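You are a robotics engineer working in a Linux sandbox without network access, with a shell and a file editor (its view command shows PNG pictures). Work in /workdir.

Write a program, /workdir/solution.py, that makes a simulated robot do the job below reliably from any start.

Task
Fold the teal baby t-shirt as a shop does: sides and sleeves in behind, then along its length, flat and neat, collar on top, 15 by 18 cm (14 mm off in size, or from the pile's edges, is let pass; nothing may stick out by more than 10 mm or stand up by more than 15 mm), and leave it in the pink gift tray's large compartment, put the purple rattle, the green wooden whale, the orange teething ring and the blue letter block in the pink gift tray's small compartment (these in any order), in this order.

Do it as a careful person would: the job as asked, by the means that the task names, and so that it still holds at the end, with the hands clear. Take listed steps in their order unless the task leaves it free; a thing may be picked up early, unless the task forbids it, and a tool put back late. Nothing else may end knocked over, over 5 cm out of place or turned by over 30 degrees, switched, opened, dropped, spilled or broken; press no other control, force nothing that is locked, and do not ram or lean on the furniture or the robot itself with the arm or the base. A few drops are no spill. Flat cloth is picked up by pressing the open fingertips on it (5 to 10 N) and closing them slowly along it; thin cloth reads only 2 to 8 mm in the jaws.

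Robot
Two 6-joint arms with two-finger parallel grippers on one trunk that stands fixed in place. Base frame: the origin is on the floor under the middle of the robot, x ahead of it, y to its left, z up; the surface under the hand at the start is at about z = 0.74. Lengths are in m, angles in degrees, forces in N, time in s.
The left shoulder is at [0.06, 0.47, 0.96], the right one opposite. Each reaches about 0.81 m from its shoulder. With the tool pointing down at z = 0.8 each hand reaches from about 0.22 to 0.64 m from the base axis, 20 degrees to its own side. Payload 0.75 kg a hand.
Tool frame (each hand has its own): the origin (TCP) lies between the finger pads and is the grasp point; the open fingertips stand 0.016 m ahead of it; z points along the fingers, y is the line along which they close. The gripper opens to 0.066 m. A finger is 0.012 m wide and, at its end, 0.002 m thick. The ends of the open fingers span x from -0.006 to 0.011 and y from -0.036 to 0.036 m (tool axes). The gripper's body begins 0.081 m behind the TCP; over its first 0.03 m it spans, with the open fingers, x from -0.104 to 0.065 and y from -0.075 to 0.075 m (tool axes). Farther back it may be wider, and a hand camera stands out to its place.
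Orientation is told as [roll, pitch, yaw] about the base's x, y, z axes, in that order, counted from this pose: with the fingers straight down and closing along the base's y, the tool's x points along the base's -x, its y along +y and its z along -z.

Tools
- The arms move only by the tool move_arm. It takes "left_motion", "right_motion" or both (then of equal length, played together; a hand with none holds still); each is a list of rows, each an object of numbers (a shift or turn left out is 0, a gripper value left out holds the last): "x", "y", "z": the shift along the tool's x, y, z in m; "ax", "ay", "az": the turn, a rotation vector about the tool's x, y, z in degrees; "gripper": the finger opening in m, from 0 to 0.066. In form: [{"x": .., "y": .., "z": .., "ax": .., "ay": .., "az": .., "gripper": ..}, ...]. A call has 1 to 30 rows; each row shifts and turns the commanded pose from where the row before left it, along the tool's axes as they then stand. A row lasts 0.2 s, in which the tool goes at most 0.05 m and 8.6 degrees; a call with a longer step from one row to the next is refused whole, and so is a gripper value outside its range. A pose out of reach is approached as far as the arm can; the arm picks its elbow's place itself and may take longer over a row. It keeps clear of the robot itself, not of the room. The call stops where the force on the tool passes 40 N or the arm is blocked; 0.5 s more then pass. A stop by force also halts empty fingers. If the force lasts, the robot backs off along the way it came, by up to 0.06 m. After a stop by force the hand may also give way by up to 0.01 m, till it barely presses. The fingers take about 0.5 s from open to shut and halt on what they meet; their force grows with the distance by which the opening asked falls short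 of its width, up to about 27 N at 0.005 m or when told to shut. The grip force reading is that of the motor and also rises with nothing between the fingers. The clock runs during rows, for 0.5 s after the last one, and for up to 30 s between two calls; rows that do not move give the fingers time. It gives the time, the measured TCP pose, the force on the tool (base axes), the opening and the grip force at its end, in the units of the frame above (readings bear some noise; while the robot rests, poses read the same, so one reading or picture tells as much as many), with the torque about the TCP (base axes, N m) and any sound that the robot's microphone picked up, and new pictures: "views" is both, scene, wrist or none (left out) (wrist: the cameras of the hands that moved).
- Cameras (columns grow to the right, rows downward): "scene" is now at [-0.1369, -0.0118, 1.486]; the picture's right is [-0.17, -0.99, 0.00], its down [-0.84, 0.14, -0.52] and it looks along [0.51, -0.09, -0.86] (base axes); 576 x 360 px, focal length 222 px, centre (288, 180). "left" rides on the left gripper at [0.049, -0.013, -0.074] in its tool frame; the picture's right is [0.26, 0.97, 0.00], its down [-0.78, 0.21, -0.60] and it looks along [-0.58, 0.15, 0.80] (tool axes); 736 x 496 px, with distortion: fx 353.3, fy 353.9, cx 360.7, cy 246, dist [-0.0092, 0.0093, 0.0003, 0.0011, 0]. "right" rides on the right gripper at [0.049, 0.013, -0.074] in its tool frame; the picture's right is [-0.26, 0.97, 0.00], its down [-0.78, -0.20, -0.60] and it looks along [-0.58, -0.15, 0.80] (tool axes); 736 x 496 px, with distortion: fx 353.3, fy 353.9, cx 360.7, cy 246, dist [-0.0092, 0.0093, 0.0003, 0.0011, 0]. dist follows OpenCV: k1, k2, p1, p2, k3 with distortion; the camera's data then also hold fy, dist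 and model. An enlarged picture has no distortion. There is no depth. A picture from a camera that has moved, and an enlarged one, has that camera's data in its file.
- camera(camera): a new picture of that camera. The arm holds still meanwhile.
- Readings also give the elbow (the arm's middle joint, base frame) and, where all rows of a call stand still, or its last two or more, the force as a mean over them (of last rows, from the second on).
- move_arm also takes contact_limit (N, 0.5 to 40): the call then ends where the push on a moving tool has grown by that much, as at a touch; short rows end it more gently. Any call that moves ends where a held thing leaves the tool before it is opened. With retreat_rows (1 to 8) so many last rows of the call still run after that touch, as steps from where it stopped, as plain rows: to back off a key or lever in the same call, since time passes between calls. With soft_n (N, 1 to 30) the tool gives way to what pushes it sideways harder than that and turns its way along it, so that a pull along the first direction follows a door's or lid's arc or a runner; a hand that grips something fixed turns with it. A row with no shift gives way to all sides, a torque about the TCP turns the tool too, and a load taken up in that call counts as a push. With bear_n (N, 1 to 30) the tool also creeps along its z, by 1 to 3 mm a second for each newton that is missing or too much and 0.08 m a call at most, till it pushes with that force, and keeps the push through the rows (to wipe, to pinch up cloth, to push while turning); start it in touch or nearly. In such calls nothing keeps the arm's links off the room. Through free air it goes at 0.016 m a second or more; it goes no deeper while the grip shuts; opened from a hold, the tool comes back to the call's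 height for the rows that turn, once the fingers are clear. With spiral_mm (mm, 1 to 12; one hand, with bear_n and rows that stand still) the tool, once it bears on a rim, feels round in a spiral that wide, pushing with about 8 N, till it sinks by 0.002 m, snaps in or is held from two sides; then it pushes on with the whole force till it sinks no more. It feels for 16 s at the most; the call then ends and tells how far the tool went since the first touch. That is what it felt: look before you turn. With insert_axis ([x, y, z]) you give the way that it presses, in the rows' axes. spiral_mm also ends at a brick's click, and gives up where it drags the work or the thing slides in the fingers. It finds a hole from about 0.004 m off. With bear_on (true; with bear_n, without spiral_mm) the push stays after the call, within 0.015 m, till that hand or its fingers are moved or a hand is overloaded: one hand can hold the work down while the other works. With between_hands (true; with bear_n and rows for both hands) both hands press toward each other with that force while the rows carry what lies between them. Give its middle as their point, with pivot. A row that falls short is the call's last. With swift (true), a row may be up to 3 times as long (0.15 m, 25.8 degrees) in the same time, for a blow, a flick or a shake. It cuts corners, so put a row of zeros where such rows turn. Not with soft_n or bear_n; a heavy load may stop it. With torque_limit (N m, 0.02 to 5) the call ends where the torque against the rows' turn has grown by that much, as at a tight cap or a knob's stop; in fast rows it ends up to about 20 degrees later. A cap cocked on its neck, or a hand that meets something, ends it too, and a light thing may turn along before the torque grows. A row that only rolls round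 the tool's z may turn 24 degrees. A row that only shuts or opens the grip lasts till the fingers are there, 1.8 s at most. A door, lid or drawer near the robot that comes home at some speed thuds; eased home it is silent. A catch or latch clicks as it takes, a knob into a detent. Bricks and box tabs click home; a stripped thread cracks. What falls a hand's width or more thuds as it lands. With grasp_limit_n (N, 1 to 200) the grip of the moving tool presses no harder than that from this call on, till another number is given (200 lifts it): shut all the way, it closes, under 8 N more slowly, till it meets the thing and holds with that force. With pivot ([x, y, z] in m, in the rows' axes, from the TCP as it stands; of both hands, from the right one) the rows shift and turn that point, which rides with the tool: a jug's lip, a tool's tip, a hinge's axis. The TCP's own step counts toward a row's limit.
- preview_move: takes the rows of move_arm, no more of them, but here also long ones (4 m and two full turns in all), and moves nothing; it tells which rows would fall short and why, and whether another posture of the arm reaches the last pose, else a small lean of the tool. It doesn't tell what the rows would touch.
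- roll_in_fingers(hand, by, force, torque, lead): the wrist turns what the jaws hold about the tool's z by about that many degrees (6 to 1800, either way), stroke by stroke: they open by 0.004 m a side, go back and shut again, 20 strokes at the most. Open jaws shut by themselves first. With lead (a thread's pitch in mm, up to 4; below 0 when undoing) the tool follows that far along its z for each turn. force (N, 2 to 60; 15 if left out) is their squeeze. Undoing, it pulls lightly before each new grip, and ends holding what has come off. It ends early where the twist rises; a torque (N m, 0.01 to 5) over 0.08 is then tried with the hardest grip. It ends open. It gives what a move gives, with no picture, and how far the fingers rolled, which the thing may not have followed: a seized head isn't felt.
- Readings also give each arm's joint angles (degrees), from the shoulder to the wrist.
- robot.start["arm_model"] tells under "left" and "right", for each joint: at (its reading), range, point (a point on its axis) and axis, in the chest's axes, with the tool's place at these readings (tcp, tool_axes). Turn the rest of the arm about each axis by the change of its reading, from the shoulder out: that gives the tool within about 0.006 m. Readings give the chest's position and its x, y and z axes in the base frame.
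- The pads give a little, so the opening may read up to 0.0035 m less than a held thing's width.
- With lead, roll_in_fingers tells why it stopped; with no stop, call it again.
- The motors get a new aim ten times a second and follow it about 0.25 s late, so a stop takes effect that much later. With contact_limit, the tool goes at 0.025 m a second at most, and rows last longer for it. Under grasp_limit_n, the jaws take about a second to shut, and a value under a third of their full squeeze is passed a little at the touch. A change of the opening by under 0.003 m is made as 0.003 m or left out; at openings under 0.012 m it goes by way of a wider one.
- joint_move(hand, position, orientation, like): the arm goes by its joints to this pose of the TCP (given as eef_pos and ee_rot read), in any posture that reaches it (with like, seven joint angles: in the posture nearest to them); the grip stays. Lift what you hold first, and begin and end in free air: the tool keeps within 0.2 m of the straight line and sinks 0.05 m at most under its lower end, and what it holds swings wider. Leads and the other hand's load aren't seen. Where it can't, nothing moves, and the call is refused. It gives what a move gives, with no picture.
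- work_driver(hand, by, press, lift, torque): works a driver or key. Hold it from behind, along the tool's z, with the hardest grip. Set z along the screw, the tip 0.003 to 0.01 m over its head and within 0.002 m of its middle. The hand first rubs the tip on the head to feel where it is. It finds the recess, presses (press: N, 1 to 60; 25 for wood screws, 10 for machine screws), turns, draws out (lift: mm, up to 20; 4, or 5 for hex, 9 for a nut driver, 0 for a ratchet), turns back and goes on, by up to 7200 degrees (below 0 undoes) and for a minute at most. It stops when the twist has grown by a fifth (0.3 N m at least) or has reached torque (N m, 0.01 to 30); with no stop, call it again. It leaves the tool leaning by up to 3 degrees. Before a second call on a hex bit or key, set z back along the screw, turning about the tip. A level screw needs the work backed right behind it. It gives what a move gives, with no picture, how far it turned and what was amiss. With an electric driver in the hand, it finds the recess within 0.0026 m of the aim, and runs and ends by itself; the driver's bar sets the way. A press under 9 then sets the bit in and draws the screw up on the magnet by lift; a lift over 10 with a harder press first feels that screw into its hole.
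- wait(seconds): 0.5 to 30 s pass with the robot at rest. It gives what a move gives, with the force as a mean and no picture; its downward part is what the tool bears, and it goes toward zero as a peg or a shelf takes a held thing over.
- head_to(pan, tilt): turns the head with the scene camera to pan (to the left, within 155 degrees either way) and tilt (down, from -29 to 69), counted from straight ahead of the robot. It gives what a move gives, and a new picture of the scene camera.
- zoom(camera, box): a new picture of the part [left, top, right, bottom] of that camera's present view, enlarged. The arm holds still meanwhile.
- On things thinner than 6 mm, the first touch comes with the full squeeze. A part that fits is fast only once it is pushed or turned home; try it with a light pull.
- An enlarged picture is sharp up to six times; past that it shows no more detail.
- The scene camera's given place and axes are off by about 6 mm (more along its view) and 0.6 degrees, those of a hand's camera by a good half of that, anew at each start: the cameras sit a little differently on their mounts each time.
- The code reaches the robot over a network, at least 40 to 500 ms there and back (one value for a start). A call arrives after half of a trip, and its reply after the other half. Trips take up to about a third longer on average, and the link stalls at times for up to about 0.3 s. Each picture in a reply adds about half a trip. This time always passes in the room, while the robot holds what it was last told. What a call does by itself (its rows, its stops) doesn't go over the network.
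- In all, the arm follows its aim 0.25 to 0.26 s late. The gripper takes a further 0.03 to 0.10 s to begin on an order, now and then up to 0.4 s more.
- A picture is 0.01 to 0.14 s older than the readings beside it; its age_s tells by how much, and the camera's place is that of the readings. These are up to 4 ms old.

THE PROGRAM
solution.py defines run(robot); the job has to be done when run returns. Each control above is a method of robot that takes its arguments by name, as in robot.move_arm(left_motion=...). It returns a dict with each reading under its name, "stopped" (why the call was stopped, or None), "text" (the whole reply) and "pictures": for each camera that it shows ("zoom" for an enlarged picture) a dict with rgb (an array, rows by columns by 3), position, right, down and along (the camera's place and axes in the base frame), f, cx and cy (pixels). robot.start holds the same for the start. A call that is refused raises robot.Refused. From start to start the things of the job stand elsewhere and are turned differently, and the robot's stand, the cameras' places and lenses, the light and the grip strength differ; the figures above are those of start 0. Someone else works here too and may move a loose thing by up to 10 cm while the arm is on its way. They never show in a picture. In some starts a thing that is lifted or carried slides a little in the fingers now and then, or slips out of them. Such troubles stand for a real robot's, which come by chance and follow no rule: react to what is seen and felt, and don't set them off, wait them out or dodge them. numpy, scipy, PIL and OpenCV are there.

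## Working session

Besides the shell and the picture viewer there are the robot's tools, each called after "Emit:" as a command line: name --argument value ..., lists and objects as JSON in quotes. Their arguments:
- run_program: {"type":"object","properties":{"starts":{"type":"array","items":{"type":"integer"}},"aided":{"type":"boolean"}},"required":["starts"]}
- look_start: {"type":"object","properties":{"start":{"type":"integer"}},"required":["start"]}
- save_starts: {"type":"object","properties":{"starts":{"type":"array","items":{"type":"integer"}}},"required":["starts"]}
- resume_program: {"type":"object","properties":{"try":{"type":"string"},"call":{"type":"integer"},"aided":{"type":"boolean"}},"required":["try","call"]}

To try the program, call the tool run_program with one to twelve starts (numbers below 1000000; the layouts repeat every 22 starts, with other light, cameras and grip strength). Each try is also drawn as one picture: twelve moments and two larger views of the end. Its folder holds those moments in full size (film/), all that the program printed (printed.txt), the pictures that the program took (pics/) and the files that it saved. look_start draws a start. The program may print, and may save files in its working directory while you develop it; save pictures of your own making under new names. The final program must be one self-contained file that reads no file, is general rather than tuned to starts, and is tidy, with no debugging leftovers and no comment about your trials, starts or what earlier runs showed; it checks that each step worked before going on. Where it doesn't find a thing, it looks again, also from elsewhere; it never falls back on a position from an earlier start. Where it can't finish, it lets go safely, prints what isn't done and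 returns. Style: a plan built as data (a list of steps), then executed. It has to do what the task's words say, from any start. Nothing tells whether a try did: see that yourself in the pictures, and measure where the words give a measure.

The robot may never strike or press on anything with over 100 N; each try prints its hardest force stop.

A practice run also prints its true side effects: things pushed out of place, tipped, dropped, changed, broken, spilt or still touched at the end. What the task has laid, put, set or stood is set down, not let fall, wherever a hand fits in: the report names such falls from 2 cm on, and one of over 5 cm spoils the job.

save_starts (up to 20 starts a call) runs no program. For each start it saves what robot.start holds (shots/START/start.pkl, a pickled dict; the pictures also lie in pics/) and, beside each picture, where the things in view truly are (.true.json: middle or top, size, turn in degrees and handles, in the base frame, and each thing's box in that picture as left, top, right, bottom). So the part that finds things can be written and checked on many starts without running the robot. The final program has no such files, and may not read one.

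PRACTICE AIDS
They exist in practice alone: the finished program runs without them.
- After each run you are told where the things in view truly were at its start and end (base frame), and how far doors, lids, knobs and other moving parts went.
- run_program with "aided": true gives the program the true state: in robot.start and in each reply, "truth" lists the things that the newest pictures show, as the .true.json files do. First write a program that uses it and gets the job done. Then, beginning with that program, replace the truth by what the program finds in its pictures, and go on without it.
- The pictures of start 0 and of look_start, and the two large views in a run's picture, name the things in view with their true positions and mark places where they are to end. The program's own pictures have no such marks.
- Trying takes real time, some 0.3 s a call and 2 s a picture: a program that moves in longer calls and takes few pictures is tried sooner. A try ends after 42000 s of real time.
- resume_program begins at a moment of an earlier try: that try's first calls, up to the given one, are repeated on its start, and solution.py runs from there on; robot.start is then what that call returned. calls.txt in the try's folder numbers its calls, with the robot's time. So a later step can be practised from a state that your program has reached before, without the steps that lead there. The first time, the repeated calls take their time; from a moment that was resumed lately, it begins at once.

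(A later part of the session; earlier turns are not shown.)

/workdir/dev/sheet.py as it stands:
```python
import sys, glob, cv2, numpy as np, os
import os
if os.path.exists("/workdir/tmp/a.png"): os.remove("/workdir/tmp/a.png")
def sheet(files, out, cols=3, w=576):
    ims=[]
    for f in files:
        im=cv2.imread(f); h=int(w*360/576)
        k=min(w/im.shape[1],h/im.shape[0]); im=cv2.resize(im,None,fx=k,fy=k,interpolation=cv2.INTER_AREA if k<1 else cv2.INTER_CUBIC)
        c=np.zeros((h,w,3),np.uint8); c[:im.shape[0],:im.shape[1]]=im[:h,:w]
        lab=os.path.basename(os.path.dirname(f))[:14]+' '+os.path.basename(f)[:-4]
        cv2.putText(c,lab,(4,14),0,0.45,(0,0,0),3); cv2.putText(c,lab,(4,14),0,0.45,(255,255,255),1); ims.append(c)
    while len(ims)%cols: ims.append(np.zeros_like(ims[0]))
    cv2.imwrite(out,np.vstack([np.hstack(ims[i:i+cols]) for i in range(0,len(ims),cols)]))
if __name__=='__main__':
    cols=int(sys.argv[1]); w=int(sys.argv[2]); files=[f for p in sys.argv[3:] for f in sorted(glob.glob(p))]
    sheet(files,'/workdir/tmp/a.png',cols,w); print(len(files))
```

```bash
cd /workdir && cat dev/core.py
```

```text
import re
from dataclasses import dataclass, field
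from itertools import product

import cv2
import numpy as np
from scipy.optimize import least_squares
from scipy.spatial.transform import Rotation
import time, os, pickle  #dbg

# ---------------------------------------------------------------- geometry

TABLE = 0.74                    # height of the table top
CLOTH = TABLE + 0.004           # height of the flat shirt's edge
UP = np.array([0.0, 0.0, 1.0])
DOWN = np.diag([-1.0, 1.0, -1.0])   # tool axes with the fingers straight down
HANDS = ("left", "right")
SIDE = {"left": 1, "right": -1}
OTHER = {"left": "right", "right": "left"}


class Failure(Exception):
    """A step could not be done."""


def vec(*values):
    return np.array(values, float)


def turn(rotvec):
    return Rotation.from_rotvec(rotvec).as_matrix()


def rotvec(matrix):
    return Rotation.from_matrix(matrix).as_rotvec()


def orient(heading, tilt=0.0, roll=0.0):
    """Tool axes: fingers down, leaning by tilt toward heading, closing across it."""
    return Rotation.from_euler("ZYX", [heading, -tilt, roll], degrees=True).as_matrix() @ DOWN


def unit(degrees):
    return vec(np.cos(np.radians(degrees)), np.sin(np.radians(degrees)), 0.0)


def bearing(direction):
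    return np.degrees(np.arctan2(direction[1], direction[0]))


def wrap(angle, period=360.0):
    return (angle + period / 2) % period - period / 2


class Frame:
    """A place on the table: u runs along the angle, v to its left."""

    def __init__(self, x, y, angle):
        self.origin, self.angle = vec(x, y, TABLE), angle
        self.u, self.v = unit(angle), unit(angle + 90)

    def at(self, u, v, height=0.0):
        return self.origin + u * self.u + v * self.v + height * UP

    def carry(self, points):
        """The base coordinates of points given as rows of u, v and, if they have one, height."""
        return self.origin + points @ np.stack([self.u, self.v, UP])[:points.shape[1]]

    def local(self, points):
        offset = np.asarray(points)[..., :2] - self.origin[:2]
        return np.stack([offset @ self.u[:2], offset @ self.v[:2]], -1)

    def toward(self, goal, share):
        return Frame(*(self.origin + share * (goal.origin - self.origin))[:2],
                     self.angle + share * wrap(goal.angle - self.angle))

    def near(self, other, distance, angle):
        return np.linalg.norm(self.origin - other.origin) < distance and abs(wrap(self.angle - other.angle)) < angle
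    def __repr__(self): return 'Frame(%.4f, %.4f, %.1f)' % (*self.origin[:2], self.angle)  #dbg


def outline_distance(points, polygon):
    """Signed distance of 2D points from a closed polygon."""
    edge = np.roll(polygon, -1, 0) - polygon
    offset = points[:, None] - polygon
    share = np.clip((offset * edge).sum(-1) / (edge * edge).sum(-1), 0, 1)
    offset = offset - share[..., None] * edge
    distance = np.hypot(offset[..., 0], offset[..., 1])
    rows, nearest = np.arange(len(points)), distance.argmin(1)
    edge, offset = edge[nearest], offset[rows, nearest]
    return distance[rows, nearest] * np.sign(edge[:, 0] * offset[:, 1] - edge[:, 1] * offset[:, 0])


# -------------------------------------------------------------- kinematics

UPPER_ARM, FOREARM, HAND = 0.3059, 0.3, 0.216   # HAND: wrist to fingertips
TIP = 0.016                                     # fingertips ahead of the TCP
TOOL_IN_WRIST = np.array([[0.0, 0, 1], [0, 1, 0], [-1, 0, 0]])
STIFFNESS = vec(60, 265, 227, 14, 40, 14)       # of the joints, N m per radian
BODY = np.array([(0.065, 0, -0.097), (-0.104, 0, -0.097), (0, 0.085, -0.097), (0, -0.085, -0.097)])
ROBOT_FRONT, ROOM_LEFT = 0.177, 0.66            # the gripper's body stays between these


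class Arm:
    """One arm. A pose is (middle of the fingertips, tool axes)."""

    def __init__(self, name, reply):
        self.name = name
        self.shoulder = vec(*reply["chest position"]) + vec(*reply["arm_model"][name]["point"][1])
        self.errors = np.zeros(12)          # joint zeros, camera shift, camera turn
        self.command = self.reading(reply)  # as the motors count it
        self.trim = np.zeros(3)             # added to every aim, against friction and sag
        self.aim = self.command
        self.exact = True                   # whether the command is known exactly

    def follow(self, command, reply, cut_short):
        """Keep track of a move: its last command or, if it was cut short, where the arm has got to."""
        self.command = self.reading(reply) if cut_short else command
        if cut_short:
            self.trim, self.exact = np.zeros(3), False
        tip, axes = self.true(self.command)
        self.aim = tip - self.trim, axes

    def reading(self, reply):
        axes = Rotation.from_euler("xyz", reply[self.name + "_ee_rot"], degrees=True).as_matrix() @ DOWN
        return vec(*reply[self.name + "_eef_pos"]) + TIP * axes[:, 2], axes

    def joints(self, pose):
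        wrist = pose[0] - HAND * pose[1][:, 2] - self.shoulder
        out, span = np.hypot(wrist[0], wrist[1]), np.linalg.norm(wrist)
        azimuth = np.arctan2(wrist[1], wrist[0])
        cosine = (UPPER_ARM ** 2 + span ** 2 - FOREARM ** 2) / (2 * UPPER_ARM * span)
        upper = np.arctan2(wrist[2], out) + np.arccos(np.clip(cosine, -1, 1))
        fore = np.arctan2(wrist[2] - UPPER_ARM * np.sin(upper), out - UPPER_ARM * np.cos(upper))
        base = Rotation.from_euler("ZY", [azimuth, -fore]).as_matrix()
        hand = Rotation.from_matrix(base.T @ pose[1] @ TOOL_IN_WRIST.T).as_euler("XYX")
        return vec(azimuth, upper, fore - upper, *hand)

    def pose(self, joints):
        azimuth, upper, fore = joints[0], joints[1], joints[1] + joints[2]
        axes = (Rotation.from_euler("ZY", [azimuth, -fore]) * Rotation.from_euler("XYX", joints[3:])).as_matrix()
        axes = axes @ TOOL_IN_WRIST
        out = UPPER_ARM * np.cos(upper) + FOREARM * np.cos(fore)
        height = UPPER_ARM * np.sin(upper) + FOREARM * np.sin(fore)
        return self.shoulder + vec(out * np.cos(azimuth), out * np.sin(azimuth), height) + HAND * axes[:, 2], axes

    def true(self, read):
        return self.pose(self.joints(read) + self.errors[:6])

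    def as_read(self, true):
        return self.pose(self.joints(true) - self.errors[:6])

    def pushing(self, pose, force):
        """The aim at which the soft joints keep the fingertips at the pose while they push with the force."""
        joints = self.joints(pose)
        levers = np.array([self.pose(joints + step)[0] - self.pose(joints)[0] for step in 1e-5 * np.eye(6)]) / 1e-5
        return self.pose(joints + levers @ force / STIFFNESS)

    def reaches(self, pose):
        if np.linalg.norm(pose[0] - HAND * pose[1][:, 2] - self.shoulder) > 0.583:
            return False
        joints = np.degrees(self.joints(pose))
        return joints[1] > 13.5 and abs(joints[5]) < 170

    def has_room(self, pose, margin=0.0):
        tip, axes = self.as_read(pose)
        body = tip + BODY @ axes.T
        return body[:, 0].min() > ROBOT_FRONT + margin and body[:, 1].max() < ROOM_LEFT

    def leaned(self, tip, axes, toward=None, most=48):
        """The pose with the least further lean that is in reach: toward a heading if that will do, else outward."""
        outward = bearing(tip - self.shoulder)
        for heading, lean in product([outward] if toward is None else [toward, outward], range(most + 1)):
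            pose = tip, turn(np.radians(lean) * unit(heading - 90)) @ axes
            if self.reaches(pose):
                return pose
        raise Failure(f"the {self.name} hand does not reach its place")

    def level(self, tip, heading, most=48):
        """A pose in reach whose fingers close along the table, across the heading."""
        outward = abs(wrap(bearing(tip - self.shoulder) - heading)) < 90
        return self.leaned(tip, orient(heading), heading if outward else heading + 180, most)


# ----------------------------------------------------------------- cameras

class View:
    """A picture with its camera's corrected place and axes."""

    def __init__(self, picture, arm=None, reply=None):
        self.rgb, self.arm = picture["rgb"], arm
        self.focal = vec(picture["f"], picture.get("fy", picture["f"]))
        self.centre = vec(picture["cx"], picture["cy"])
        self.dist = np.array(picture.get("dist", np.zeros(5)), float)
        left, _, right = np.linalg.svd(np.stack([picture["right"], picture["down"], picture["along"]], 1))
        self.given = vec(*picture["position"]), left @ right
        if arm:
            read = arm.reading(reply)
            self.joints = arm.joints(read)
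            self.given = read[1].T @ (self.given[0] - read[0]), read[1].T @ self.given[1]
        self.place, self.axes = self.given

    def correct(self, errors):
        """Apply a mount's shift and turn, preceded for a hand camera by the joint zeros."""
        self.place, self.axes = self.given[0] + errors[-6:-3], turn(errors[-3:]) @ self.given[1]
        if self.arm:
            self.tool = self.arm.pose(self.joints + errors[:6])
            self.place, self.axes = self.tool[0] + self.tool[1] @ self.place, self.tool[1] @ self.axes
        return self

    def rays(self, pixels):
        flat = (np.atleast_2d(pixels) + 0.5 - self.centre) / self.focal
        if self.dist.any():
            flat = cv2.undistortPoints(flat[:, None], np.eye(3), self.dist)[:, 0]
        return np.column_stack([flat, np.ones(len(flat))])

    def meet(self, rays, height):
        rays = rays @ self.axes.T
        return self.place + rays * ((height - self.place[2]) / np.minimum(rays[:, 2], -1e-3))[:, None]

    def points(self, pixels, height):
        return self.meet(self.rays(pixels), height)

    def pixels(self, points):
        local = (np.atleast_2d(points) - self.place) @ self.axes
        flat = local[:, :2] / np.maximum(local[:, 2:], 1e-3)
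        radius2 = (flat ** 2).sum(1, keepdims=True)
        return flat * (1 + self.dist[0] * radius2 + self.dist[1] * radius2 ** 2) * self.focal + self.centre - 0.5

    def shares(self):
        """Red, green and blue shares of each pixel, and its brightness."""
        rgb = cv2.GaussianBlur(self.rgb, (0, 0), 0.8).astype(np.float32)
        total = rgb.sum(-1) + 1
        return rgb[..., 0] / total, rgb[..., 1] / total, rgb[..., 2] / total, total


def box(size):
    return np.ones((size, size), np.uint8)


def cloth_mask(view):
    red, green, blue, total = view.shares()
    mask = (green - red > 0.09) & (blue - red > 0.07) & (abs(green - blue) < 0.085) & (total > 80)
    return cv2.morphologyEx(mask.astype(np.uint8), cv2.MORPH_OPEN, box(3))


def table_mask(view):
    red, green, blue, total = view.shares()
    mask = (red - blue > 0.05) & (green - blue > 0.05) & (abs(red - green) < 0.06) & (total > 170)
    return mask.astype(np.uint8)


def cloth_edge(view, ground=None, count=150):
    """Pixels (to a fraction) where the shirt borders on the ground, by default the table."""
    cloth = cloth_mask(view)
    ground = table_mask(view) if ground is None else ground
    outlines = [c[:, 0] for c in cv2.findContours(cloth, cv2.RETR_EXTERNAL, cv2.CHAIN_APPROX_NONE)[0]
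                if cv2.contourArea(c) > 300]
    if not outlines:
        return np.zeros((0, 2))
    col, row = np.concatenate(outlines).T
    beside = cv2.dilate(cv2.erode(ground, box(3)), box(11))
    foreign = cv2.dilate(cv2.erode(1 - (cloth | ground), box(5)), box(13))
    keep = (beside[row, col] > 0) & (foreign[row, col] == 0)
    keep &= (col > 4) & (row > 4) & (col < cloth.shape[1] - 5) & (row < cloth.shape[0] - 5)
    stride = max(1, keep.sum() // count)
    col, row = col[keep][::stride], row[keep][::stride]
    if not len(col):
        return np.zeros((0, 2))
    soft = cv2.GaussianBlur(cloth.astype(np.float32), (0, 0), 2)
    normal = -np.stack([cv2.Sobel(soft, -1, 1, 0)[row, col], cv2.Sobel(soft, -1, 0, 1)[row, col]], -1)
    normal /= np.linalg.norm(normal, axis=1, keepdims=True) + 1e-9
    pixels, steps = np.column_stack([col, row]), np.arange(-3, 4.01, 0.25)
    across = (pixels[:, None] + steps[:, None] * normal[:, None]).astype(np.float32)
    red = cv2.GaussianBlur(view.rgb[..., 0].astype(np.float32), (0, 0), 0.8)
    rise = np.maximum(np.diff(cv2.remap(red, across[..., 0], across[..., 1], cv2.INTER_LINEAR), axis=1), 0) ** 2
    return pixels + normal * (rise @ (steps[1:] - 0.125) / (rise.sum(1) + 1e-9))[:, None]


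# The flat shirt's outline: u from the hem to the collar, v to the side.
HALF_SHIRT = np.array([(0.0, 0.1356), (0.2055, 0.1358), (0.1911, 0.1729), (0.2666, 0.2208), (0.2955, 0.1717),
                       (0.3151, 0.1331), (0.3475, 0.0593), (0.3585, 0.0462), (0.3474, 0.0243)])
SHIRT = np.concatenate([HALF_SHIRT, [(0.3442, 0.0)], HALF_SHIRT[::-1] * [1, -1]])
SHIRT_MIDDLE = 0.183


def fit_outline(points, polygon, guess, within=0.004):
    """The frame in which the polygon fits the points, and the share of points that lie on it."""
    state = vec(*guess.origin[:2], guess.angle)
    for scale in (0.01, within / 4):
        fit = least_squares(lambda s: outline_distance(Frame(*s).local(points), polygon) / scale, state,
                            x_scale=[0.01, 0.01, 3], loss="cauchy", max_nfev=30)
        state = fit.x
    return Frame(*state), np.mean(abs(fit.fun) < 4)


def fingertip_corners(views):
    """The outer corner of each open fingertip: (point in tool axes, pixel) pairs."""
    brightest = np.max([cv2.GaussianBlur(view.rgb, (0, 0), 0.7).max(-1) for view in views], 0).astype(np.float32)
    view, found = views[0], []
    for side in (1, -1):
        corner = vec(0.008, 0.033 * side, 0)
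        col, row = np.round(view.pixels(view.tool[0] + view.tool[1] @ corner)[0]).astype(int)
        patch = cv2.resize(brightest[row - 40:row + 40, col - 40:col + 40], None, fx=4, fy=4)
        dark = patch < (np.percentile(patch, 4) + np.percentile(patch, 50)) / 2
        count, labels, stats, _ = cv2.connectedComponentsWithStats(dark.astype(np.uint8))
        if count > 1:
            rows, cols = np.nonzero(labels == 1 + stats[1:, 4].argmax())
            score = -rows - cols * side * (0.15 if side == SIDE[view.arm.name] else 1.0)
            best = score > score.max() - 2
            found.append((corner, (vec(cols[best].mean(), rows[best].mean()) + 0.5) / 4 - 40.5 + (col, row)))
    return found


# ------------------------------------------------------------------- robot

OPEN = 0.066


def motion_row(before, after):
    """The row of move_arm that leads from a pose to (tip, axes, opening or None)."""
    shift = before[1].T @ (after[0] - TIP * after[1][:, 2] - before[0] + TIP * before[1][:, 2])
    spin = np.degrees(rotvec(before[1].T @ after[1]))
    row = {key: round(float(value), 6) for key, value in zip(("x", "y", "z", "ax", "ay", "az"), (*shift, *spin))}
    return row if after[2] is None else {**row, "gripper": float(after[2])}


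class Rig:
    """The robot, moved and read in true base coordinates."""

    def __init__(self, robot):
        self.robot, self.reply = robot, robot.start
        self.arms = {hand: Arm(hand, robot.start) for hand in HANDS}
        self.scene_errors = np.zeros(6)
        self.scene = View(robot.start["pictures"]["scene"])
        self.t0 = time.time(); self.count = 0; self.trace = []; self.truth = robot.start.get('truth')  #dbg

    def where(self, hand):
        return self.arms[hand].true(self.arms[hand].reading(self.reply))

    def force(self, hand):
        return vec(*self.reply.get(hand + "_mean force", self.reply[hand + "_contact_force"]))

    def opening(self, hand):
        return self.reply[hand + "_opening"]

    def play(self, paths, may_stop=False, **options):
        """Run {hand: [(tip, axes, opening or None), ...]}, a row each. Returns why it stopped, if it may."""
        arms = {hand: self.arms[hand] for hand in paths}
        goals = [{hand: (*arms[hand].as_read((tip + arms[hand].trim, axes)), opening)
                  for hand, (tip, axes, opening) in zip(paths, row)} for row in zip(*paths.values())]
        shortfalls = 0
        while goals:
            rows = [{hand: arm.command for hand, arm in arms.items()}]
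            for goal in goals:
                parts = self.line(rows[-1], goal, 0.046, 8.4)
                rows += [{hand: (*pose[:2], goal[hand][2]) for hand, pose in zip(parts, row)}
                         for row in zip(*parts.values())]
            self.reply = self.robot.move_arm(**options, **{
                hand + "_motion": [motion_row(before[hand], after[hand]) for before, after in zip(rows, rows[1:31])]
                for hand in arms})
            short = dict(re.findall(r"(left|right) hand out of reach\D*(\d+)", self.reply["text"]))
            played = min(30, len(rows) - 1, *map(int, short.values()))
            for hand, arm in arms.items():
                arm.follow(rows[played][hand][:2], self.reply, self.reply["stopped"] or hand in short)
            self.log_move(paths)  #dbg
            if self.reply["stopped"]:
                if may_stop:
                    return self.reply["stopped"]
                raise Failure(self.reply["stopped"].split(";")[0])
            goals, shortfalls = rows[played + 1:], shortfalls + bool(short)
            if shortfalls > 3:
                raise Failure(f"the {' and '.join(short)} hand does not reach its place")
        return None

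    def synchronise(self, hand):
        """After a move that ended early, give the arm its command afresh as an absolute pose."""
        arm = self.arms[hand]
        if not arm.exact:
            tip, axes = arm.command
            self.reply = self.robot.joint_move(
                hand=hand, position=(tip - TIP * axes[:, 2]).tolist(), like=self.reply[hand + "_joint angles"],
                orientation=Rotation.from_matrix(axes @ DOWN).as_euler("xyz", degrees=True).tolist())
            arm.exact = not self.reply["stopped"]
            self.log_move([hand])  #dbg

    def line(self, starts, goals, step=0.035, spin=7.5, opening=None):
        """Straight paths of equal length from starts to goals."""
        spins = {hand: rotvec(starts[hand][1].T @ goals[hand][1]) for hand in goals}
        rows = int(np.ceil(max(max(np.linalg.norm(goals[hand][0] - starts[hand][0]) / step,
                                   np.degrees(np.linalg.norm(spins[hand])) / spin, 1) for hand in goals)))
        return {hand: [(starts[hand][0] + (goals[hand][0] - starts[hand][0]) * k / rows,
                        starts[hand][1] @ turn(spins[hand] * k / rows), opening) for k in range(1, rows + 1)]
                for hand in goals}

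    def go(self, *stages, step=0.035, spin=7.5, opening=None, rest=0, **options):
        """Move through the stages, each {hand: pose}, in straight lines."""
        at = {hand: self.arms[hand].aim for stage in stages for hand in stage}
        paths = {hand: [] for hand in at}
        for stage in stages:
            for hand, path in self.line(at, {**at, **stage}, step, spin, opening).items():
                paths[hand] += path
            at.update(stage)
        return self.play({hand: path + path[-1:] * rest for hand, path in paths.items()}, **options)

    def shifted(self, hands, shift):
        return {hand: (self.arms[hand].aim[0] + shift, self.arms[hand].aim[1]) for hand in hands}

    def jaws(self, hands, openings, **options):
        return self.play({hand: [(*self.arms[hand].aim, opening) for opening in openings] for hand in hands},
                         **options)

    def untrim(self, hands):
        for hand in hands:
            self.arms[hand].trim = np.zeros(3)

    def settle(self, hands, within=0.0015, weights=(1, 1, 1), tries=3):
        """Trim the commands until the fingertips stand at their aims."""
        for _ in range(tries):
            misses = {hand: (self.arms[hand].aim[0] - self.where(hand)[0]) * weights for hand in hands}
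            misses = {hand: miss for hand, miss in misses.items() if np.linalg.norm(miss) > within}
            if not misses:
                return
            for hand, miss in misses.items():
                self.arms[hand].trim = np.clip(self.arms[hand].trim + miss, -0.015, 0.015)
            self.jaws(misses, [None])

    def turn_head(self, pan, tilt):
        self.reply = self.robot.head_to(pan=pan, tilt=tilt)
        self.scene = View(self.reply["pictures"]["scene"]).correct(self.scene_errors)

    def look(self, point, width):
        """An enlarged scene picture that spans about this width at the point."""
        rows, cols = self.scene.rgb.shape[:2]
        half = width / 2 * self.scene.focal[0] / ((point - self.scene.place) @ self.scene.axes[:, 2])
        half = np.clip(half, cols / 12, cols / 2) * vec(1, rows / cols)
        middle = np.clip(self.scene.pixels(point)[0], half, vec(cols, rows) - half)
        reply = self.robot.zoom(camera="scene", box=[int(round(v)) for v in (*(middle - half), *(middle + half))])
        self.truth = reply.get('truth') or self.truth  #dbg
        return View(reply["pictures"]["zoom"]).correct(self.scene_errors)

    def look_with(self, hand):
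        picture = self.robot.camera(camera=hand)["pictures"][hand]
        return View(picture, self.arms[hand], self.reply).correct(self.arms[hand].errors)

    def calibrate(self, scene_views, hand_views, shirt):
        """Find the arms' and cameras' errors that make all views agree on the flat shirt."""
        views = scene_views + hand_views["left"] + hand_views["right"]
        rays = [view.rays(pixels) if len(pixels) else np.zeros((0, 3))
                for view in views for pixels in [cloth_edge(view, count=70)]]
        corners = {hand: fingertip_corners(hand_views[hand]) for hand in HANDS}
        arm_spread = vec(0.012, 0.006, 0.008, 0.04, 0.025, 0.04, *[0.002] * 3, *[0.005] * 3)
        spread = np.concatenate([[0.004] * 3, [0.007] * 3, arm_spread, arm_spread])
        parts = {None: slice(3, 9), self.arms["left"]: slice(9, 21), self.arms["right"]: slice(21, 33)}

        def misfit(state, scale):
            frame, terms = Frame(*state[:3]), [state[3:] / spread]
            for view, ray in zip(views, rays):
                view.correct(state[parts[view.arm]])
                error = outline_distance(frame.local(view.meet(ray, CLOTH)), SHIRT) / scale
                terms.append(0.4 * np.sign(error) * np.sqrt(np.log1p(error ** 2)))
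            for hand in HANDS:
                view = hand_views[hand][0]
                for corner, pixel in corners[hand]:
                    error = (view.pixels(view.tool[0] + view.tool[1] @ corner)[0] - pixel) / 8000 / scale
                    terms.append(3 * np.arctan(error / 3))
            return np.concatenate(terms)

        state = np.concatenate([shirt.origin[:2], [shirt.angle], np.zeros(30)])
        for scale in (0.015, 0.004, 0.0012):
            state = least_squares(misfit, state, args=(scale,), x_scale=[0.01, 0.01, 1, *spread], max_nfev=8).x
        misfit(state, scale)
        shirt = Frame(*state[:3])
        agreement = [np.mean(abs(outline_distance(shirt.local(view.meet(ray, CLOTH)), SHIRT)) < 0.004)
                     for view, ray in zip(views, rays) if len(ray)]
        self.scene_errors = state[parts[None]]
        self.scene.correct(self.scene_errors)
        for arm in self.arms.values():
            arm.errors, arm.trim = state[parts[arm]], np.zeros(3)
            arm.aim = arm.true(arm.command)
        self.note('calib', shirt, np.round(agreement, 2), [len(r) for r in rays], '\n ', np.round(state[3:9] * ([1000] * 3 + [57.3] * 3), 1), *[np.round(a.errors * ([57.3] * 6 + [1000] * 3 + [57.3] * 3), 1) for a in self.arms.values()])  #dbg
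        return agreement
#dbg{
    def note(self, *a):
        with open('log.txt', 'a') as f: print('#', *a, file=f)
    def log_move(self, hs):
        import inspect
        names = [f.function for f in inspect.stack(0)[2:6] if f.function not in ('play', 'go', 'jaws', '<lambda>')]
        o = '%-9s w%.0f t%.1f' % (names[0][:9], time.time()-self.t0, self.reply['time'])
        for h in hs:
            a = self.arms[h]; p, R = self.where(h)
            o += ' | %s %s e%s r%s F%s o%.1f g%.0f' % (h[0], np.round(p*1000).astype(int), np.round((p-a.aim[0])*1000).astype(int), np.round(np.degrees(rotvec(R@a.aim[1].T))).astype(int), np.round(self.force(h)).astype(int), self.opening(h)*1000, self.reply[h+'_grasp_force'])
        extra = [l for l in self.reply['text'].split('\n') if not l.startswith(('left_', 'right_', 'time', 'chest', 'head', 'left joints', 'right joints'))]
        with open('log.txt', 'a') as f: print(o, self.reply['stopped'] or '', *[e[:200] for e in extra if not self.reply['stopped']], file=f)
        with open('trace.pkl', 'ab') as f: pickle.dump((names[0], {k: v for k, v in self.reply.items() if k not in ('pictures', 'truth')}, {h: (a.command, a.aim, a.trim, a.errors) for h, a in self.arms.items()}, self.scene_errors), f)
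    def keep(self, view, tag):
        self.count += 1; cv2.imwrite('d%03d_%s.jpg' % (self.count, tag), view.rgb[..., ::-1], [cv2.IMWRITE_JPEG_QUALITY, 95])
        with open('views.pkl', 'ab') as f: pickle.dump((self.count, tag, {k: (v.name if k == 'arm' and v else v) for k, v in view.__dict__.items() if k != 'rgb'}), f)
        return view
    def snap(self, tag, point, width=0.55): return self.keep(self.look(point, width), tag)
    def snap_hand(self, tag, hand): return self.keep(self.look_with(hand), tag + '_' + hand[0])
    def shirt_truth(self, frame):
        t = self.thing('shirt')
        if t: self.note('truth top %.3f' % t['top_z'], 'corners', *[np.round(frame.local(p) * 1000).astype(int) for p in t['corners']], 'own', *[np.round([*frame.local(p) * 1000, p[2] * 1000 - 740]).astype(int) for p in t['own_corners']], 'neck', np.round(frame.local(t['neck']) * 1000).astype(int))
    def lean(self, R): return round(float(np.degrees(np.arccos(np.clip(-R[2, 2], -1, 1)))))
    def thing(self, name):
        for t in self.truth or []:
            if t['name'].endswith(name): return t
#dbg}


#dbg{
def start_no(): return int(os.getcwd().split('start')[-1].split('_')[0])
def run_no(): return int(os.path.basename(os.getcwd()).split('_')[0])
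#dbg}
```

```bash
cd /workdir && cat dev/things.py dev/cloth.py; cat dev/x0.py dev/mk.sh dev/lg.sh dev/show.sh
```

```text
# ------------------------------------------------------- the tray and toys

def prism(outline, top, bottom=0.0):
    return np.array([(u, v, z) for u, v in outline for z in (bottom, top)])


def rectangle(near, far, half_width):
    return np.array([(near, -half_width), (far, -half_width), (far, half_width), (near, half_width)])


def balls(centres, radius):
    """Points on balls that rest on the ground."""
    sphere = [np.cos(rise) * unit(around) + np.sin(rise) * UP
              for around in range(0, 360, 30) for rise in np.radians([-60, -30, 0, 30, 60])]
    return np.concatenate([vec(u, v, radius) + radius * np.array(sphere) for u, v in centres])


@dataclass(eq=False)
class Thing:
    """A rigid thing. Its frame has the origin under the place to grip and u along its length."""
    name: str
    hues: tuple         # OpenCV hue: middle and half range
    saturation: tuple   # the least, for its colour and for pale parts
    shapes: list        # its corner points, for each way that it can lie
    period: float       # it can be gripped again after this turn
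    width: float = 0    # between the jaws
    grip: float = 0     # height of the fingertips
    place: tuple = ()   # in the tray's frame


RIM, FLOOR = 0.05, 0.004
TRAY_OUTLINE = rectangle(-0.11, 0.226, 0.095)       # the origin is the middle of the large compartment
LARGE, SMALL = rectangle(-0.107, 0.107, 0.092), rectangle(0.109, 0.223, 0.092)
WHALE = np.array([(0.023, 0.004), (0.018, 0.012), (0.009, 0.016), (-0.022, 0.016), (-0.032, 0.008), (-0.04, -0.013),
                  (-0.03, -0.016), (0.003, -0.016), (0.015, -0.012), (0.022, -0.005)])
TRAY = Thing("pink gift tray", (174, 12), (62, 62), [prism(TRAY_OUTLINE, RIM + FLOOR, FLOOR)], 180)
TOYS = [
    Thing("purple rattle", (139, 14), (80, 80), [balls([(-0.033, 0), (0.033, 0)], 0.0168)], 180, 0.015, 0.005,
          (0.166, -0.06)),
    Thing("green wooden whale", (61, 12), (105, 105), [prism(WHALE, 0.02), prism(WHALE * (1, -1), 0.02)], 180, 0.032, 0.005,
          (0.166, -0.014)),
    Thing("orange teething ring", (12, 4), (150, 150), [balls([0.018 * unit(a)[:2] for a in range(0, 360, 30)], 0.008)], 15,
          0.052, 0.003, (0.143, 0.044)),
    Thing("blue letter block", (109, 8), (80, 30), [prism(rectangle(-0.018, 0.018, 0.018), 0.036)], 90, 0.036, 0.012,
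          (0.197, 0.046)),
]


def inside(points, polygon):
    """How far 2D points lie inside a polygon; negative outside."""
    contour = np.asarray(polygon, np.float32)
    return np.array([cv2.pointPolygonTest(contour, (float(u), float(v)), True) for u, v in np.atleast_2d(points)])


def colour_mask(view, thing):
    """Pixels of the thing's colour, with the paler ones of its hue right beside them."""
    hue, saturation, value = cv2.split(cv2.cvtColor(cv2.GaussianBlur(view.rgb, (0, 0), 0.7), cv2.COLOR_RGB2HSV))
    hued = abs(wrap(hue - float(thing.hues[0]), 180)) <= thing.hues[1]
    strong = (hued & (saturation > thing.saturation[0]) & (value > 55)).astype(np.uint8)
    return strong | (cv2.dilate(strong, box(9)) & hued & (saturation > thing.saturation[1]) & (value > 90))


def blob(view, thing):
    """The pixels of the largest patch of the thing's colour on the table, and of the patches close to it."""
    mask = cv2.morphologyEx(cv2.morphologyEx(colour_mask(view, thing), cv2.MORPH_CLOSE, box(3)), cv2.MORPH_OPEN, box(3))
    count, labels, stats, centres = cv2.connectedComponentsWithStats(mask)
    if count < 2:
        return None
    points = view.points(centres[1:], TABLE + 0.015)
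    areas = stats[1:, 4] * ((points - view.place) @ view.axes[:, 2] / view.focal[0]) ** 2
    areas *= (points[:, 1] > -0.56) & (np.hypot(points[:, 0], points[:, 1]) < 1.05) & (stats[1:, 4] > 12)
    if areas.max() < 0.0002:
        return None
    close = np.linalg.norm(points - points[areas.argmax()], axis=1) < np.ptp(thing.shapes[0][:, 0])
    return np.argwhere(np.isin(labels, 1 + np.flatnonzero(close & (areas > 0.05 * areas.max()))))[:, ::-1]


def hull(points):
    return points[cv2.convexHull(points.astype(np.float32), returnPoints=False)[:, 0]].astype(float)


def perimeter(polygon):
    return np.cumsum([0, *np.linalg.norm(np.roll(polygon, -1, 0) - polygon, axis=1)])


def unhidden(view, pixels):
    """Those of the pixels that border neither on the robot nor on the picture's edge."""
    hsv = cv2.cvtColor(cv2.GaussianBlur(view.rgb, (0, 0), 1.2), cv2.COLOR_RGB2HSV)
    robot = cv2.morphologyEx(((hsv[..., 2] < 85) & (hsv[..., 1] < 75)).astype(np.uint8), cv2.MORPH_OPEN, box(7))
    robot[[0, -1]], robot[:, [0, -1]] = 1, 1
    col, row = np.round(pixels).astype(int).T
    return pixels[cv2.dilate(robot, box(9))[row, col] == 0]


def locate(view, thing, floor=0.0):
    """The thing's frame and the share of its silhouette that the picture confirms, or (None, 0)."""
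    pixels = blob(view, thing)
    if pixels is None:
        return None, 0
    seen = hull(pixels)
    marks = perimeter(seen)
    outline = unhidden(view, np.column_stack(
        [np.interp(np.linspace(0, marks[-1], 60, False), marks, [*side, side[0]]) for side in seen.T]))
    if len(outline) < 12:
        return None, 0
    middle = view.points(pixels.mean(0), TABLE + floor + thing.shapes[0][:, 2].mean())[0]
    scale = 0.002 * view.focal[0] / ((middle - view.place) @ view.axes[:, 2])

    def silhouette(state, shape):
        return hull(view.pixels(Frame(*state).carry(shape) + floor * UP))

    def fit(shape, angle):
        guess = vec(*(middle - shape[:, 0].mean() * unit(angle))[:2], angle)
        return least_squares(lambda state: outline_distance(outline, silhouette(state, shape)) / scale, guess,
                             x_scale=[0.01, 0.01, 10], loss="soft_l1", max_nfev=15)

    turns = np.arange(0, 360 if len(thing.shapes) > 1 else thing.period, 45)
    best, shape = min(((fit(shape, angle), shape) for shape in thing.shapes for angle in turns),
                      key=lambda pair: pair[0].cost)
    whole = min(1, marks[-1] / perimeter(silhouette(best.x, shape))[-1])
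    return Frame(*best.x[:2], wrap(best.x[2])), whole * np.sum(abs(best.fun) < 2) / 60


def locate_tray(view):
    """As locate, with the divider telling the tray's ends apart."""
    tray, share = locate(view, TRAY)
    if tray is None:
        return None, 0
    pink = colour_mask(view, TRAY)

    def divider(frame):
        pixels = view.pixels([frame.at(0.108, v, 0.04) for v in np.linspace(-0.06, 0.06, 13)])
        col, row = np.clip(np.round(pixels), 0, vec(*pink.shape[::-1]) - 1).astype(int).T
        return pink[row, col].mean()

    turned = Frame(*tray.at(2 * TRAY_OUTLINE[:, 0].mean(), 0)[:2], wrap(tray.angle + 180))
    return max(tray, turned, key=divider), share


# ------------------------------------------------------------- basic moves

def park(rig, hands, opening=None):
    rig.untrim(hands)
    rig.go({hand: (vec(0.3, 0.46 * SIDE[hand], 0.97), orient(0)) for hand in hands}, step=0.04, opening=opening)
    for hand in hands:
        rig.synchronise(hand)


def withdraw(rig, hands):
    """Lift the hands and park them, the one nearer to the robot first."""
    rig.untrim(hands)
    aims = {hand: rig.arms[hand].aim for hand in hands}
    rig.go({hand: rig.arms[hand].leaned(vec(*tip[:2], max(tip[2], TABLE + 0.11)), axes)
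            for hand, (tip, axes) in aims.items()}, step=0.02)
    if len(hands) > 1:
        first = min(hands, key=lambda hand: aims[hand][0][0])
        rig.go(rig.shifted([first], vec(0, 0.14 * SIDE[first], 0.03)), step=0.04)
    park(rig, hands)


def lower(rig, poses, heights, opening=None):
    """Bring the hands down over their poses in stages, trimming away what they miss."""
    def above(height):
        return {hand: rig.arms[hand].leaned(tip + height * UP, axes) if height > 0.05 else (tip + height * UP, axes)
                for hand, (tip, axes) in poses.items()}
    rig.go(above(0.085), above(heights[0]), opening=opening)
    for height in heights[1:]:
        for hand in poses:
            arm = rig.arms[hand]
            arm.trim = np.clip(arm.trim + 0.8 * (arm.aim[0] - rig.where(hand)[0]), -0.012, 0.012)
        rig.go(above(height), step=0.01)


def press(rig, poses, force):
    """Press the fingertips down: lightly first, then in full from the height at which they have come to rest."""
    def pushing(push):
        return {hand: rig.arms[hand].pushing(pose, -push * UP) for hand, pose in poses.items()}
    rig.go(poses, pushing(3), step=0.006, rest=1)
    poses = {hand: (tip + UP * np.clip(rig.where(hand)[0][2] - tip[2] - 0.001, -0.003, 0.006), axes)
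             for hand, (tip, axes) in poses.items()}
    rig.go(pushing(force), step=0.006, rest=1)


def ease_off(rig, poses):
    """End a press: lift the hands a little from where they have come to stand."""
    rig.untrim(poses)
    rig.go({hand: (rig.where(hand)[0] + 0.018 * UP, axes) for hand, (_, axes) in poses.items()}, step=0.01)


# ------------------------------------------------------------- cloth moves

def slide(rig, frame, goal, spots, force=8):
    """Press the open hands on the cloth at {hand: (u, v, height, heading)} and slide it from its frame to the goal."""
    def poses(at):
        return {hand: rig.arms[hand].level(at.at(*spot[:3]), at.angle + spot[3]) for hand, spot in spots.items()}
    start, end = poses(frame), poses(goal)
    lower(rig, start, [0.04, 0.022, 0.012], OPEN)
    press(rig, start, force)
    offsets = {hand: rig.where(hand)[0] - start[hand][0] for hand in spots}
    rig.go(*[{hand: rig.arms[hand].pushing((tip + offsets[hand] * UP, axes), -force * UP)
              for hand, (tip, axes) in poses(frame.toward(goal, k)).items()} for k in (1 / 3, 2 / 3, 1)],
           step=0.012, spin=3)
    misses = {hand: (end[hand][0] + offsets[hand] - rig.where(hand)[0]) * (1, 1, 0) for hand in spots}
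    rig.go({hand: (rig.arms[hand].aim[0] + misses[hand], rig.arms[hand].aim[1]) for hand in spots}, step=0.012)
    ease_off(rig, end)
    withdraw(rig, list(spots))


def pinch(rig, grasps, width, force):
    """Pinch up an edge with each hand, {hand: (point for the inner finger, outward direction, tool axes)}."""
    poses = {hand: (point + out * width / 2, axes) for hand, (point, out, axes) in grasps.items()}
    lower(rig, poses, [0.036, 0.02, 0.009], width)
    press(rig, poses, force)
    for h in grasps: rig.snap_hand('press', h)  #dbg
    for _ in range(3):
        start = max(map(rig.opening, grasps))
        if not rig.jaws(grasps, [*np.arange(start - 0.005, 0.008, -0.005), 0.0, 0.0], may_stop=True):
            break
    ease_off(rig, poses)
    for h in grasps: rig.snap_hand('shut', h)  #dbg
    check_hold(rig, grasps)


def check_hold(rig, hands):
    for hand in hands:
        if rig.opening(hand) < 0.0002:
            raise Failure(f"the {hand} hand holds no cloth")


def rolled(axes, out, degrees):
    """The axes turned so that the finger on the outward side stands lower."""
    return turn(np.radians(degrees) * np.cross(UP, out)) @ axes


def carry_over(rig, ends, apexes, rows=18):
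    """Take the pinched cloth along arches to the end poses. An apex of 1 makes a half circle."""
    paths = {}
    for hand, (last, end_axes) in ends.items():
        first, axes = rig.arms[hand].aim
        rise, paths[hand] = apexes[hand] * np.linalg.norm(last - first) / 2, []
        for k in np.linspace(0, 1, rows + 1)[1:]:
            share = (1 - np.cos(np.pi * k)) / 2
            tip = first + (last - first) * share + UP * rise * np.sin(np.pi * k)
            paths[hand].append((*rig.arms[hand].leaned(tip, axes @ turn(rotvec(axes.T @ end_axes) * share)), None))
    rig.play(paths)
    check_hold(rig, ends)


# -------------------------------------------------------- seeing the shirt

def search(rig, point, width):
    """Scene pictures to look for a thing in: round the point, then all over the table, then with the head turned."""
    yield rig.look(point, width)
    yield rig.look(vec(0.45, 0.03, TABLE), 1.4)
    for pan in (20, -20):
        rig.turn_head(pan, HEAD_TILT)
        view = rig.look(vec(0.45, 0.016 * pan, TABLE), 1.0)
        rig.turn_head(0, HEAD_TILT)
        yield view


def cloth_middle(view):
    count, labels, stats, _ = cv2.connectedComponentsWithStats(cloth_mask(view))
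    if count < 2:
        return None
    rows, cols = np.nonzero(labels == 1 + stats[1:, 4].argmax())
    return view.points(vec(cols.mean(), rows.mean()), CLOTH)[0]


def folded_outline(folds):
    """The shirt's outline, cut along the folds {side: (slope, offset)}."""
    polygon = SHIRT
    for side, line in folds.items():
        beyond, cut = side * polygon[:, 1] - np.polyval(line, polygon[:, 0]), []
        for k, point in enumerate(polygon):
            if beyond[k] * beyond[k - 1] < 0:
                cut.append(point + (polygon[k - 1] - point) * beyond[k] / (beyond[k] - beyond[k - 1]))
            if beyond[k] <= 0:
                cut.append(point)
        polygon = np.array(cut)
    return polygon


def find_shirt(rig, folds):
    """The frame of the shirt, flat but for the folds, with its origin in the middle of the hem."""
    for view in search(rig, vec(0.46, 0.02, TABLE), 0.75):
        rig.keep(view, 'shirt')  #dbg
        middle, edge = cloth_middle(view), cloth_edge(view, count=250)
        if middle is None or len(edge) < 40:
            continue
        fits = [fit_outline(view.points(edge, CLOTH), folded_outline(folds),
                            Frame(*(middle - SHIRT_MIDDLE * unit(angle))[:2], angle), 0.008) for angle in (0, -25, 25)]
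        shirt, share = max(fits, key=lambda fit: fit[1])
        rig.note('shirt', shirt, round(share, 2))  #dbg
        if share > 0.6:
            return shirt
    raise Failure("the shirt is not to be seen lying flat")


def measure_fold(rig, guess, folds, side):
    """The shirt's frame as its other half shows it, and the line of the fold on this side (None if hidden)."""
    view = rig.look(guess.at(0.17, 0), 0.6)
    rig.keep(view, 'fold')  #dbg
    points, shirt = view.points(cloth_edge(view, count=400), CLOTH), guess
    outline = folded_outline({other: line for other, line in folds.items() if other != side})
    for _ in range(2):
        half = points[side * shirt.local(points)[:, 1] < 0.02]
        if len(half) > 20:
            shirt, share = fit_outline(half, outline, shirt, 0.006)
    u, v = shirt.local(points).T
    on_fold = (side * v > 0.04) & (u > 0.02) & (u < 0.31)
    seen = on_fold.sum() > 20 and np.ptp(u[on_fold]) > 0.15
    line = np.polyfit(u[on_fold], side * v[on_fold], 1) if seen else None
    rig.note('fold', side, shirt, round(share, 2), len(points), None if line is None else (np.round(np.polyval(line, [0.03, 0.24]), 4), np.round([u[on_fold].min(), u[on_fold].max()], 2)))  #dbg
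    return shirt, line


def measure_pack(view, guess, height):
    """The folded shirt's frame, with the origin in the middle of its near end, and its length and width."""
    points = view.points(cloth_edge(view, 1 - cloth_mask(view), 400), height)
    if len(points) < 40:
        raise Failure("the folded shirt is not to be seen")
    u, v = guess.local(points).T
    v = v - (v.min() + v.max()) / 2
    flanks = [(side * v > 0.04) & (u > u.min() + 0.025) & (u < u.max() - 0.035) for side in (1, -1)]
    if min(flank.sum() for flank in flanks) < 5:
        raise Failure("the shirt does not lie as a pack")
    pack = Frame(*guess.origin[:2], guess.angle + np.degrees(np.mean([np.polyfit(u[k], v[k], 1)[0] for k in flanks])))
    u, v = pack.local(points).T
    middle = np.mean([np.median(v[flank]) for flank in flanks])
    end = np.median(u[(abs(v - middle) < 0.05) & (u < u.min() + 0.03)])
    return Frame(*pack.at(end, middle)[:2], pack.angle), u.max() - end, np.ptp(v)

ATTEMPTS = 2
#!/bin/bash
# usage: mk.sh [resume_folder calls] ; extra python for dev_setup in $EXTRA ; extra file in $X ; number of steps in $N
cd /workdir
cat dev/core.py dev/things.py dev/cloth.py dev/job.py $X | grep -v '^    job, plan = Job(Rig(robot)), make_plan()' > solution.py
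if [ -n "$1" ]; then
cat >> solution.py <<F
def dev_setup(robot):
    job, purpose = load_job(robot, '$1_start%d' % start_no(), $2); plan = make_plan(); plan = plan[[s[0] for s in plan].index(purpose):]
F
else
cat >> solution.py <<F
def dev_setup(robot):
    job, plan = Job(Rig(robot)), make_plan(); job.rig.robot = Counting(robot)
F
fi
cat >> solution.py <<F
    $EXTRA
    return job, plan[:$N]
F
python3 -m pyflakes solution.py 2>/dev/null; python3 -c "import ast;ast.parse(open('solution.py').read())"
#!/bin/bash
# usage: lg.sh RUN FROM
for d in /workdir/runs/$1_start*; do echo == $(basename $d); sed -n "/STEP $2/,\$p" $d/log.txt | grep '^#' | grep -v '# tray' | sed 's/array//g; s/Frame//; s/^# //; s/truth //; s/  */ /g; s/\[ /[/g' | cut -c1-${3:-150}; done
#!/bin/bash
# usage: show.sh RUN tag... ; a row of pictures for each start of the run (tag:n takes the n-th of that tag, -1 the last)
cd /workdir; r=$1; shift; files=""
for d in runs/${r}_start*; do for t in "$@"; do n=${t#*:}; [ "$n" = "$t" ] && n=-1
f=$(python3 -c "import glob;g=sorted(glob.glob('$d/d???_${t%%:*}.jpg'));print(g[$n] if len(g)>max($n,-1-($n)) else 'tmp/none.jpg')"); files="$files $f"; done; done
[ -f tmp/none.jpg ] || python3 -c "import cv2,numpy as np;cv2.imwrite('tmp/none.jpg',np.zeros((36,57,3),np.uint8))"
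python3 dev/sheet.py ${COLS:-4} ${W:-480} $files
```

```bash
cd /workdir && tail -50 runs/032_start12/log.txt | cut -c1-260; cat runs/032_start12/printed.txt; ls runs/032_start12 | tail -30
```

```text
lower     w2494 t408.6 | r [581 -93 816] e[-4 -1 -9] r[-1  1  0] F[-8 -7  2] o31.6 g0 
lower     w2495 t410.2 | r [585 -91 801] e[ 0  0 -1] r[-1  1  0] F[-6 -4  3] o31.6 g0 
drag_tray w2497 t412.0 | r [585 -92 769] e[ 0  0 -1] r[-1  1  0] F[-1 -2  3] o31.6 g0 
drag_tray w2501 t415.2 | r [585 -93 766] e[ 0 -1 -4] r[-1  1  0] F[0 0 2] o2.5 g17 
drag_tray w2519 t419.3 | r [380 -33 760] e[ 10 -10 -10] r[-2  1 -1] F[11 10 -1] o2.8 g16 
settle    w2521 t420.5 | r [365 -23 760] e[ -5   0 -10] r[-2  1 -1] F[-5 -6 -1] o3.1 g16 
drag_tray w2525 t422.0 | r [362 -21 761] e[-8  3 -9] r[-2  1  0] F[-3 -5 -1] o23.8 g0 
withdraw  w2527 t424.1 | r [365 -31 824] e[ -5  -7 -26] r[-2  2  0] F[ 0  0 -4] o23.8 g0 
park      w2528 t427.5 | r [ 301 -460  967] e[ 1  0 -3] r[0 1 0] F[5 0 1] o23.8 g0 
# tray Frame(0.3307, 0.0737, -2.7) 0.84 {'name': "pink gift tray's large compartment", 'top': [0.332, 0.074, 0.744], 'size': [0.184, 0.214], 'yaw': -93.0}
bring_tra w2530 t431.4 | l [350  76 931] e[ 0  3 -9] r[1 0 0] F[-10   9  -2] o65.5 g0 
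bring_tra w2532 t433.4 | l [328  92 922] e[  2   4 -18] r[2 1 0] F[ 10 -10   0] o65.5 g0 
bring_tra w2533 t435.5 | l [298  67 925] e[ -3   2 -15] r[ 2  1 -1] F[-1  0 -2] o65.5 g0 
# truth top 0.776 corners [ 88 -58] [77 64] [-73  81] [-82 -67] own [-50 -37  13] [-73  28  10] [-12 -42  17] [-18  47  13] neck [-83  12]
park      w2536 t439.9 | l [295 461 962] e[-5  1 -8] r[0 1 0] F[4 0 2] o65.5 g0 
# STEP put the purple rattle in the small compartment 0
# CALL 228
# tray Frame(0.3306, 0.0737, -2.7) 0.84 {'name': "pink gift tray's large compartment", 'top': [0.332, 0.074, 0.744], 'size': [0.184, 0.214], 'yaw': -93.0}
# {'name': 'purple rattle', 'centre': [0.208, 0.323, 0.756], 'size': [0.096, 0.036, 0.031], 'yaw': 126.0, 'tilt': 0, 'foot_top_z': [0.74, 0.771]}
# purple rattle Frame(0.1927, 0.2873, 12.3) 0.26 {'name': 'purple rattle', 'centre': [0.208, 0.323, 0.756], 'size': [0.096, 0.036, 0.031], 'yaw': 126.0, 'tilt': 0, 'foot_top_z': [0.74, 0.771]}
pick      w2540 t445.4 | l [187 287 840] e[0 0 0] r[0 0 0] F[1 0 4] o65.5 g0  left hand out of reach, approached as far as the arm can: row 8 (row 8: the arm would meet the robot's body; short by 0.015 m and 0.0 degrees)
pick      w2540 t446.5 | l [187 287 840] e[0 0 0] r[0 0 0] F[ 1 -1  4] o65.5 g0  left hand out of reach, approached as far as the arm can: row 1 (row 1: the arm would meet the robot's body; short by 0.012 m and 0.0 degrees)
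# hover Frame(0.2029, 0.3199, 126.5) 0.65
pick      w2543 t450.2 | l [212 313 817] e[-2  0  1] r[0 0 0] F[0 0 5] o65.5 g0 
# hover Frame(0.2075, 0.3214, -60.3) 0.56
pick      w2544 t453.0 | l [217 313 818] e[-1  0  1] r[0 0 0] F[ 0 -1  3] o65.5 g0 
# hover Frame(0.2048, 0.3197, 125.5) 0.75
# grip lean 21 roll 0
pick      w2546 t455.1 | l [212 313 783] e[-1 -1  1] r[ 0  0 -1] F[ 1 -1  3] o38.6 g0 
pick      w2547 t456.9 | l [206 319 759] e[0 0 0] r[0 0 0] F[ 2 -1  4] o38.6 g0  left hand out of reach, approached as far as the arm can: row 4 (row 4: the arm would meet the robot's body; short by 0.006 m and 0.0 degrees)
pick      w2547 t458.1 | l [205 319 759] e[0 0 0] r[0 0 0] F[ 1 -1  4] o38.6 g0  left hand out of reach, approached as far as the arm can: row 1 (row 1: the arm would meet the robot's body; short by 0.014 m and 1.0 degrees)
pick      w2548 t460.4 | l [204 320 757] e[-2  2 -1] r[0 0 0] F[0 0 2] o12.6 g19 
pick      w2549 t461.8 | l [201 322 768] e[ 0  0 -7] r[0 0 0] F[  7  -6 -20] o12.9 g20 
set_down  w2551 t464.1 | l [197 325 777] e[0 0 0] r[0 0 0] F[ 0 -1  0] o0.0 g1 stopped in row 1 (left hand): the held thing left the tool; the commanded pose is now the measured one
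# FAILED stopped in row 1 (left hand): the held thing left the tool
let_go    w2552 t465.6 | l [197 325 777] e[0 0 0] r[0 0 0] F[ 1 -1  0] o16.0 g0 
withdraw  w2553 t467.4 | l [194 327 844] e[-3  2 -6] r[0 0 0] F[ 0  0 -5] o16.0 g0 
park      w2554 t469.6 | l [296 459 964] e[-4 -1 -6] r[0 1 0] F[ 1 -1 -3] o16.0 g0 
park      w2554 t470.7 | l [297 459 965] e[-3 -1 -5] r[0 1 0] F[-4  0 -4] o16.0 g0 
# STEP put the purple rattle in the small compartment 1
# CALL 250
# tray Frame(0.3305, 0.0735, -2.6) 0.82 {'name': "pink gift tray's large compartment", 'top': [0.332, 0.074, 0.744], 'size': [0.184, 0.214], 'yaw': -93.0}
# {'name': 'purple rattle', 'centre': [0.204, 0.323, 0.756], 'size': [0.096, 0.036, 0.031], 'yaw': 139.0, 'tilt': 0, 'foot_top_z': [0.74, 0.771]}
# purple rattle Frame(0.1947, 0.2914, 13.3) 0.27 {'name': 'purple rattle', 'centre': [0.204, 0.323, 0.756], 'size': [0.096, 0.036, 0.031], 'yaw': 139.0, 'tilt': 0, 'foot_top_z': [0.74, 0.771]}
pick      w2558 t476.2 | l [187 293 856] e[0 0 0] r[0 0 0] F[-1 -1 -6] o66.1 g0 stopped in row 9 (left hand): the arm was blocked (arm near the robot's body); the commanded pose is now the measured one
# FAILED stopped in row 9 (left hand): the arm was blocked (arm near the robot's body)
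let_go    w2558 t477.6 | l [187 293 856] e[0 0 0] r[0 0 0] F[ 0 -1 -5] o66.1 g0  stops so far: 1
withdraw  w2559 t478.8 | l [188 293 856] e[0 0 0] r[0 0 0] F[ 0 -1 -5] o66.1 g0  stops so far: 1
park      w2560 t480.9 | l [296 460 968] e[-4  0 -2] r[-1  1  1] F[ 1  0 -4] o66.1 g0  stops so far: 1
park      w2560 t482.1 | l [297 460 968] e[-3  0 -2] r[0 0 0] F[-1  0  2] o66.1 g0  stops so far: 1
Trying to put the purple rattle in the small compartment: stopped in row 1 (left hand): the held thing left the tool
Trying to put the purple rattle in the small compartment: stopped in row 9 (left hand): the arm was blocked (arm near the robot's body)
Not done: put the purple rattle in the small compartment; put the green wooden whale in the small compartment; put the orange teething ring in the small compartment; put the blue letter block in the small compartment; put the tray back
d049_rattle.jpg
d050_whale.jpg
d051_ring.jpg
d052_block.jpg
d053_tray.jpg
d054_tray.jpg
d055_top_l.jpg
d056_top_l.jpg
d057_top_l.jpg
d058_side.jpg
d059_tray.jpg
d060_stowed.jpg
d061_rattle.jpg
d062_hover.jpg
d063_hover.jpg
d064_hover.jpg
d065_held_l.jpg
d066_tray.jpg
d067_stowed.jpg
d068_rattle.jpg
film
film.png
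frames.pkl
job.pkl
log.txt
pics
printed.txt
solution.py
trace.pkl
views.pkl
```

```bash
cd /workdir && python3 dev/sheet.py 3 620 runs/032_start12/d061_rattle.jpg runs/032_start12/d062_hover.jpg runs/032_start12/d064_hover.jpg runs/032_start12/d065_held_l.jpg runs/032_start12/d058_side.jpg runs/032_start12/d055_top_l.jpg; ls runs/032_start12/film
```

```text
6
00_0s.png
01_20s.png
02_47s.png
03_71s.png
04_98s.png
05_126s.png
06_156s.png
07_197s.png
08_249s.png
09_312s.png
10_392s.png
11_482s.png
```

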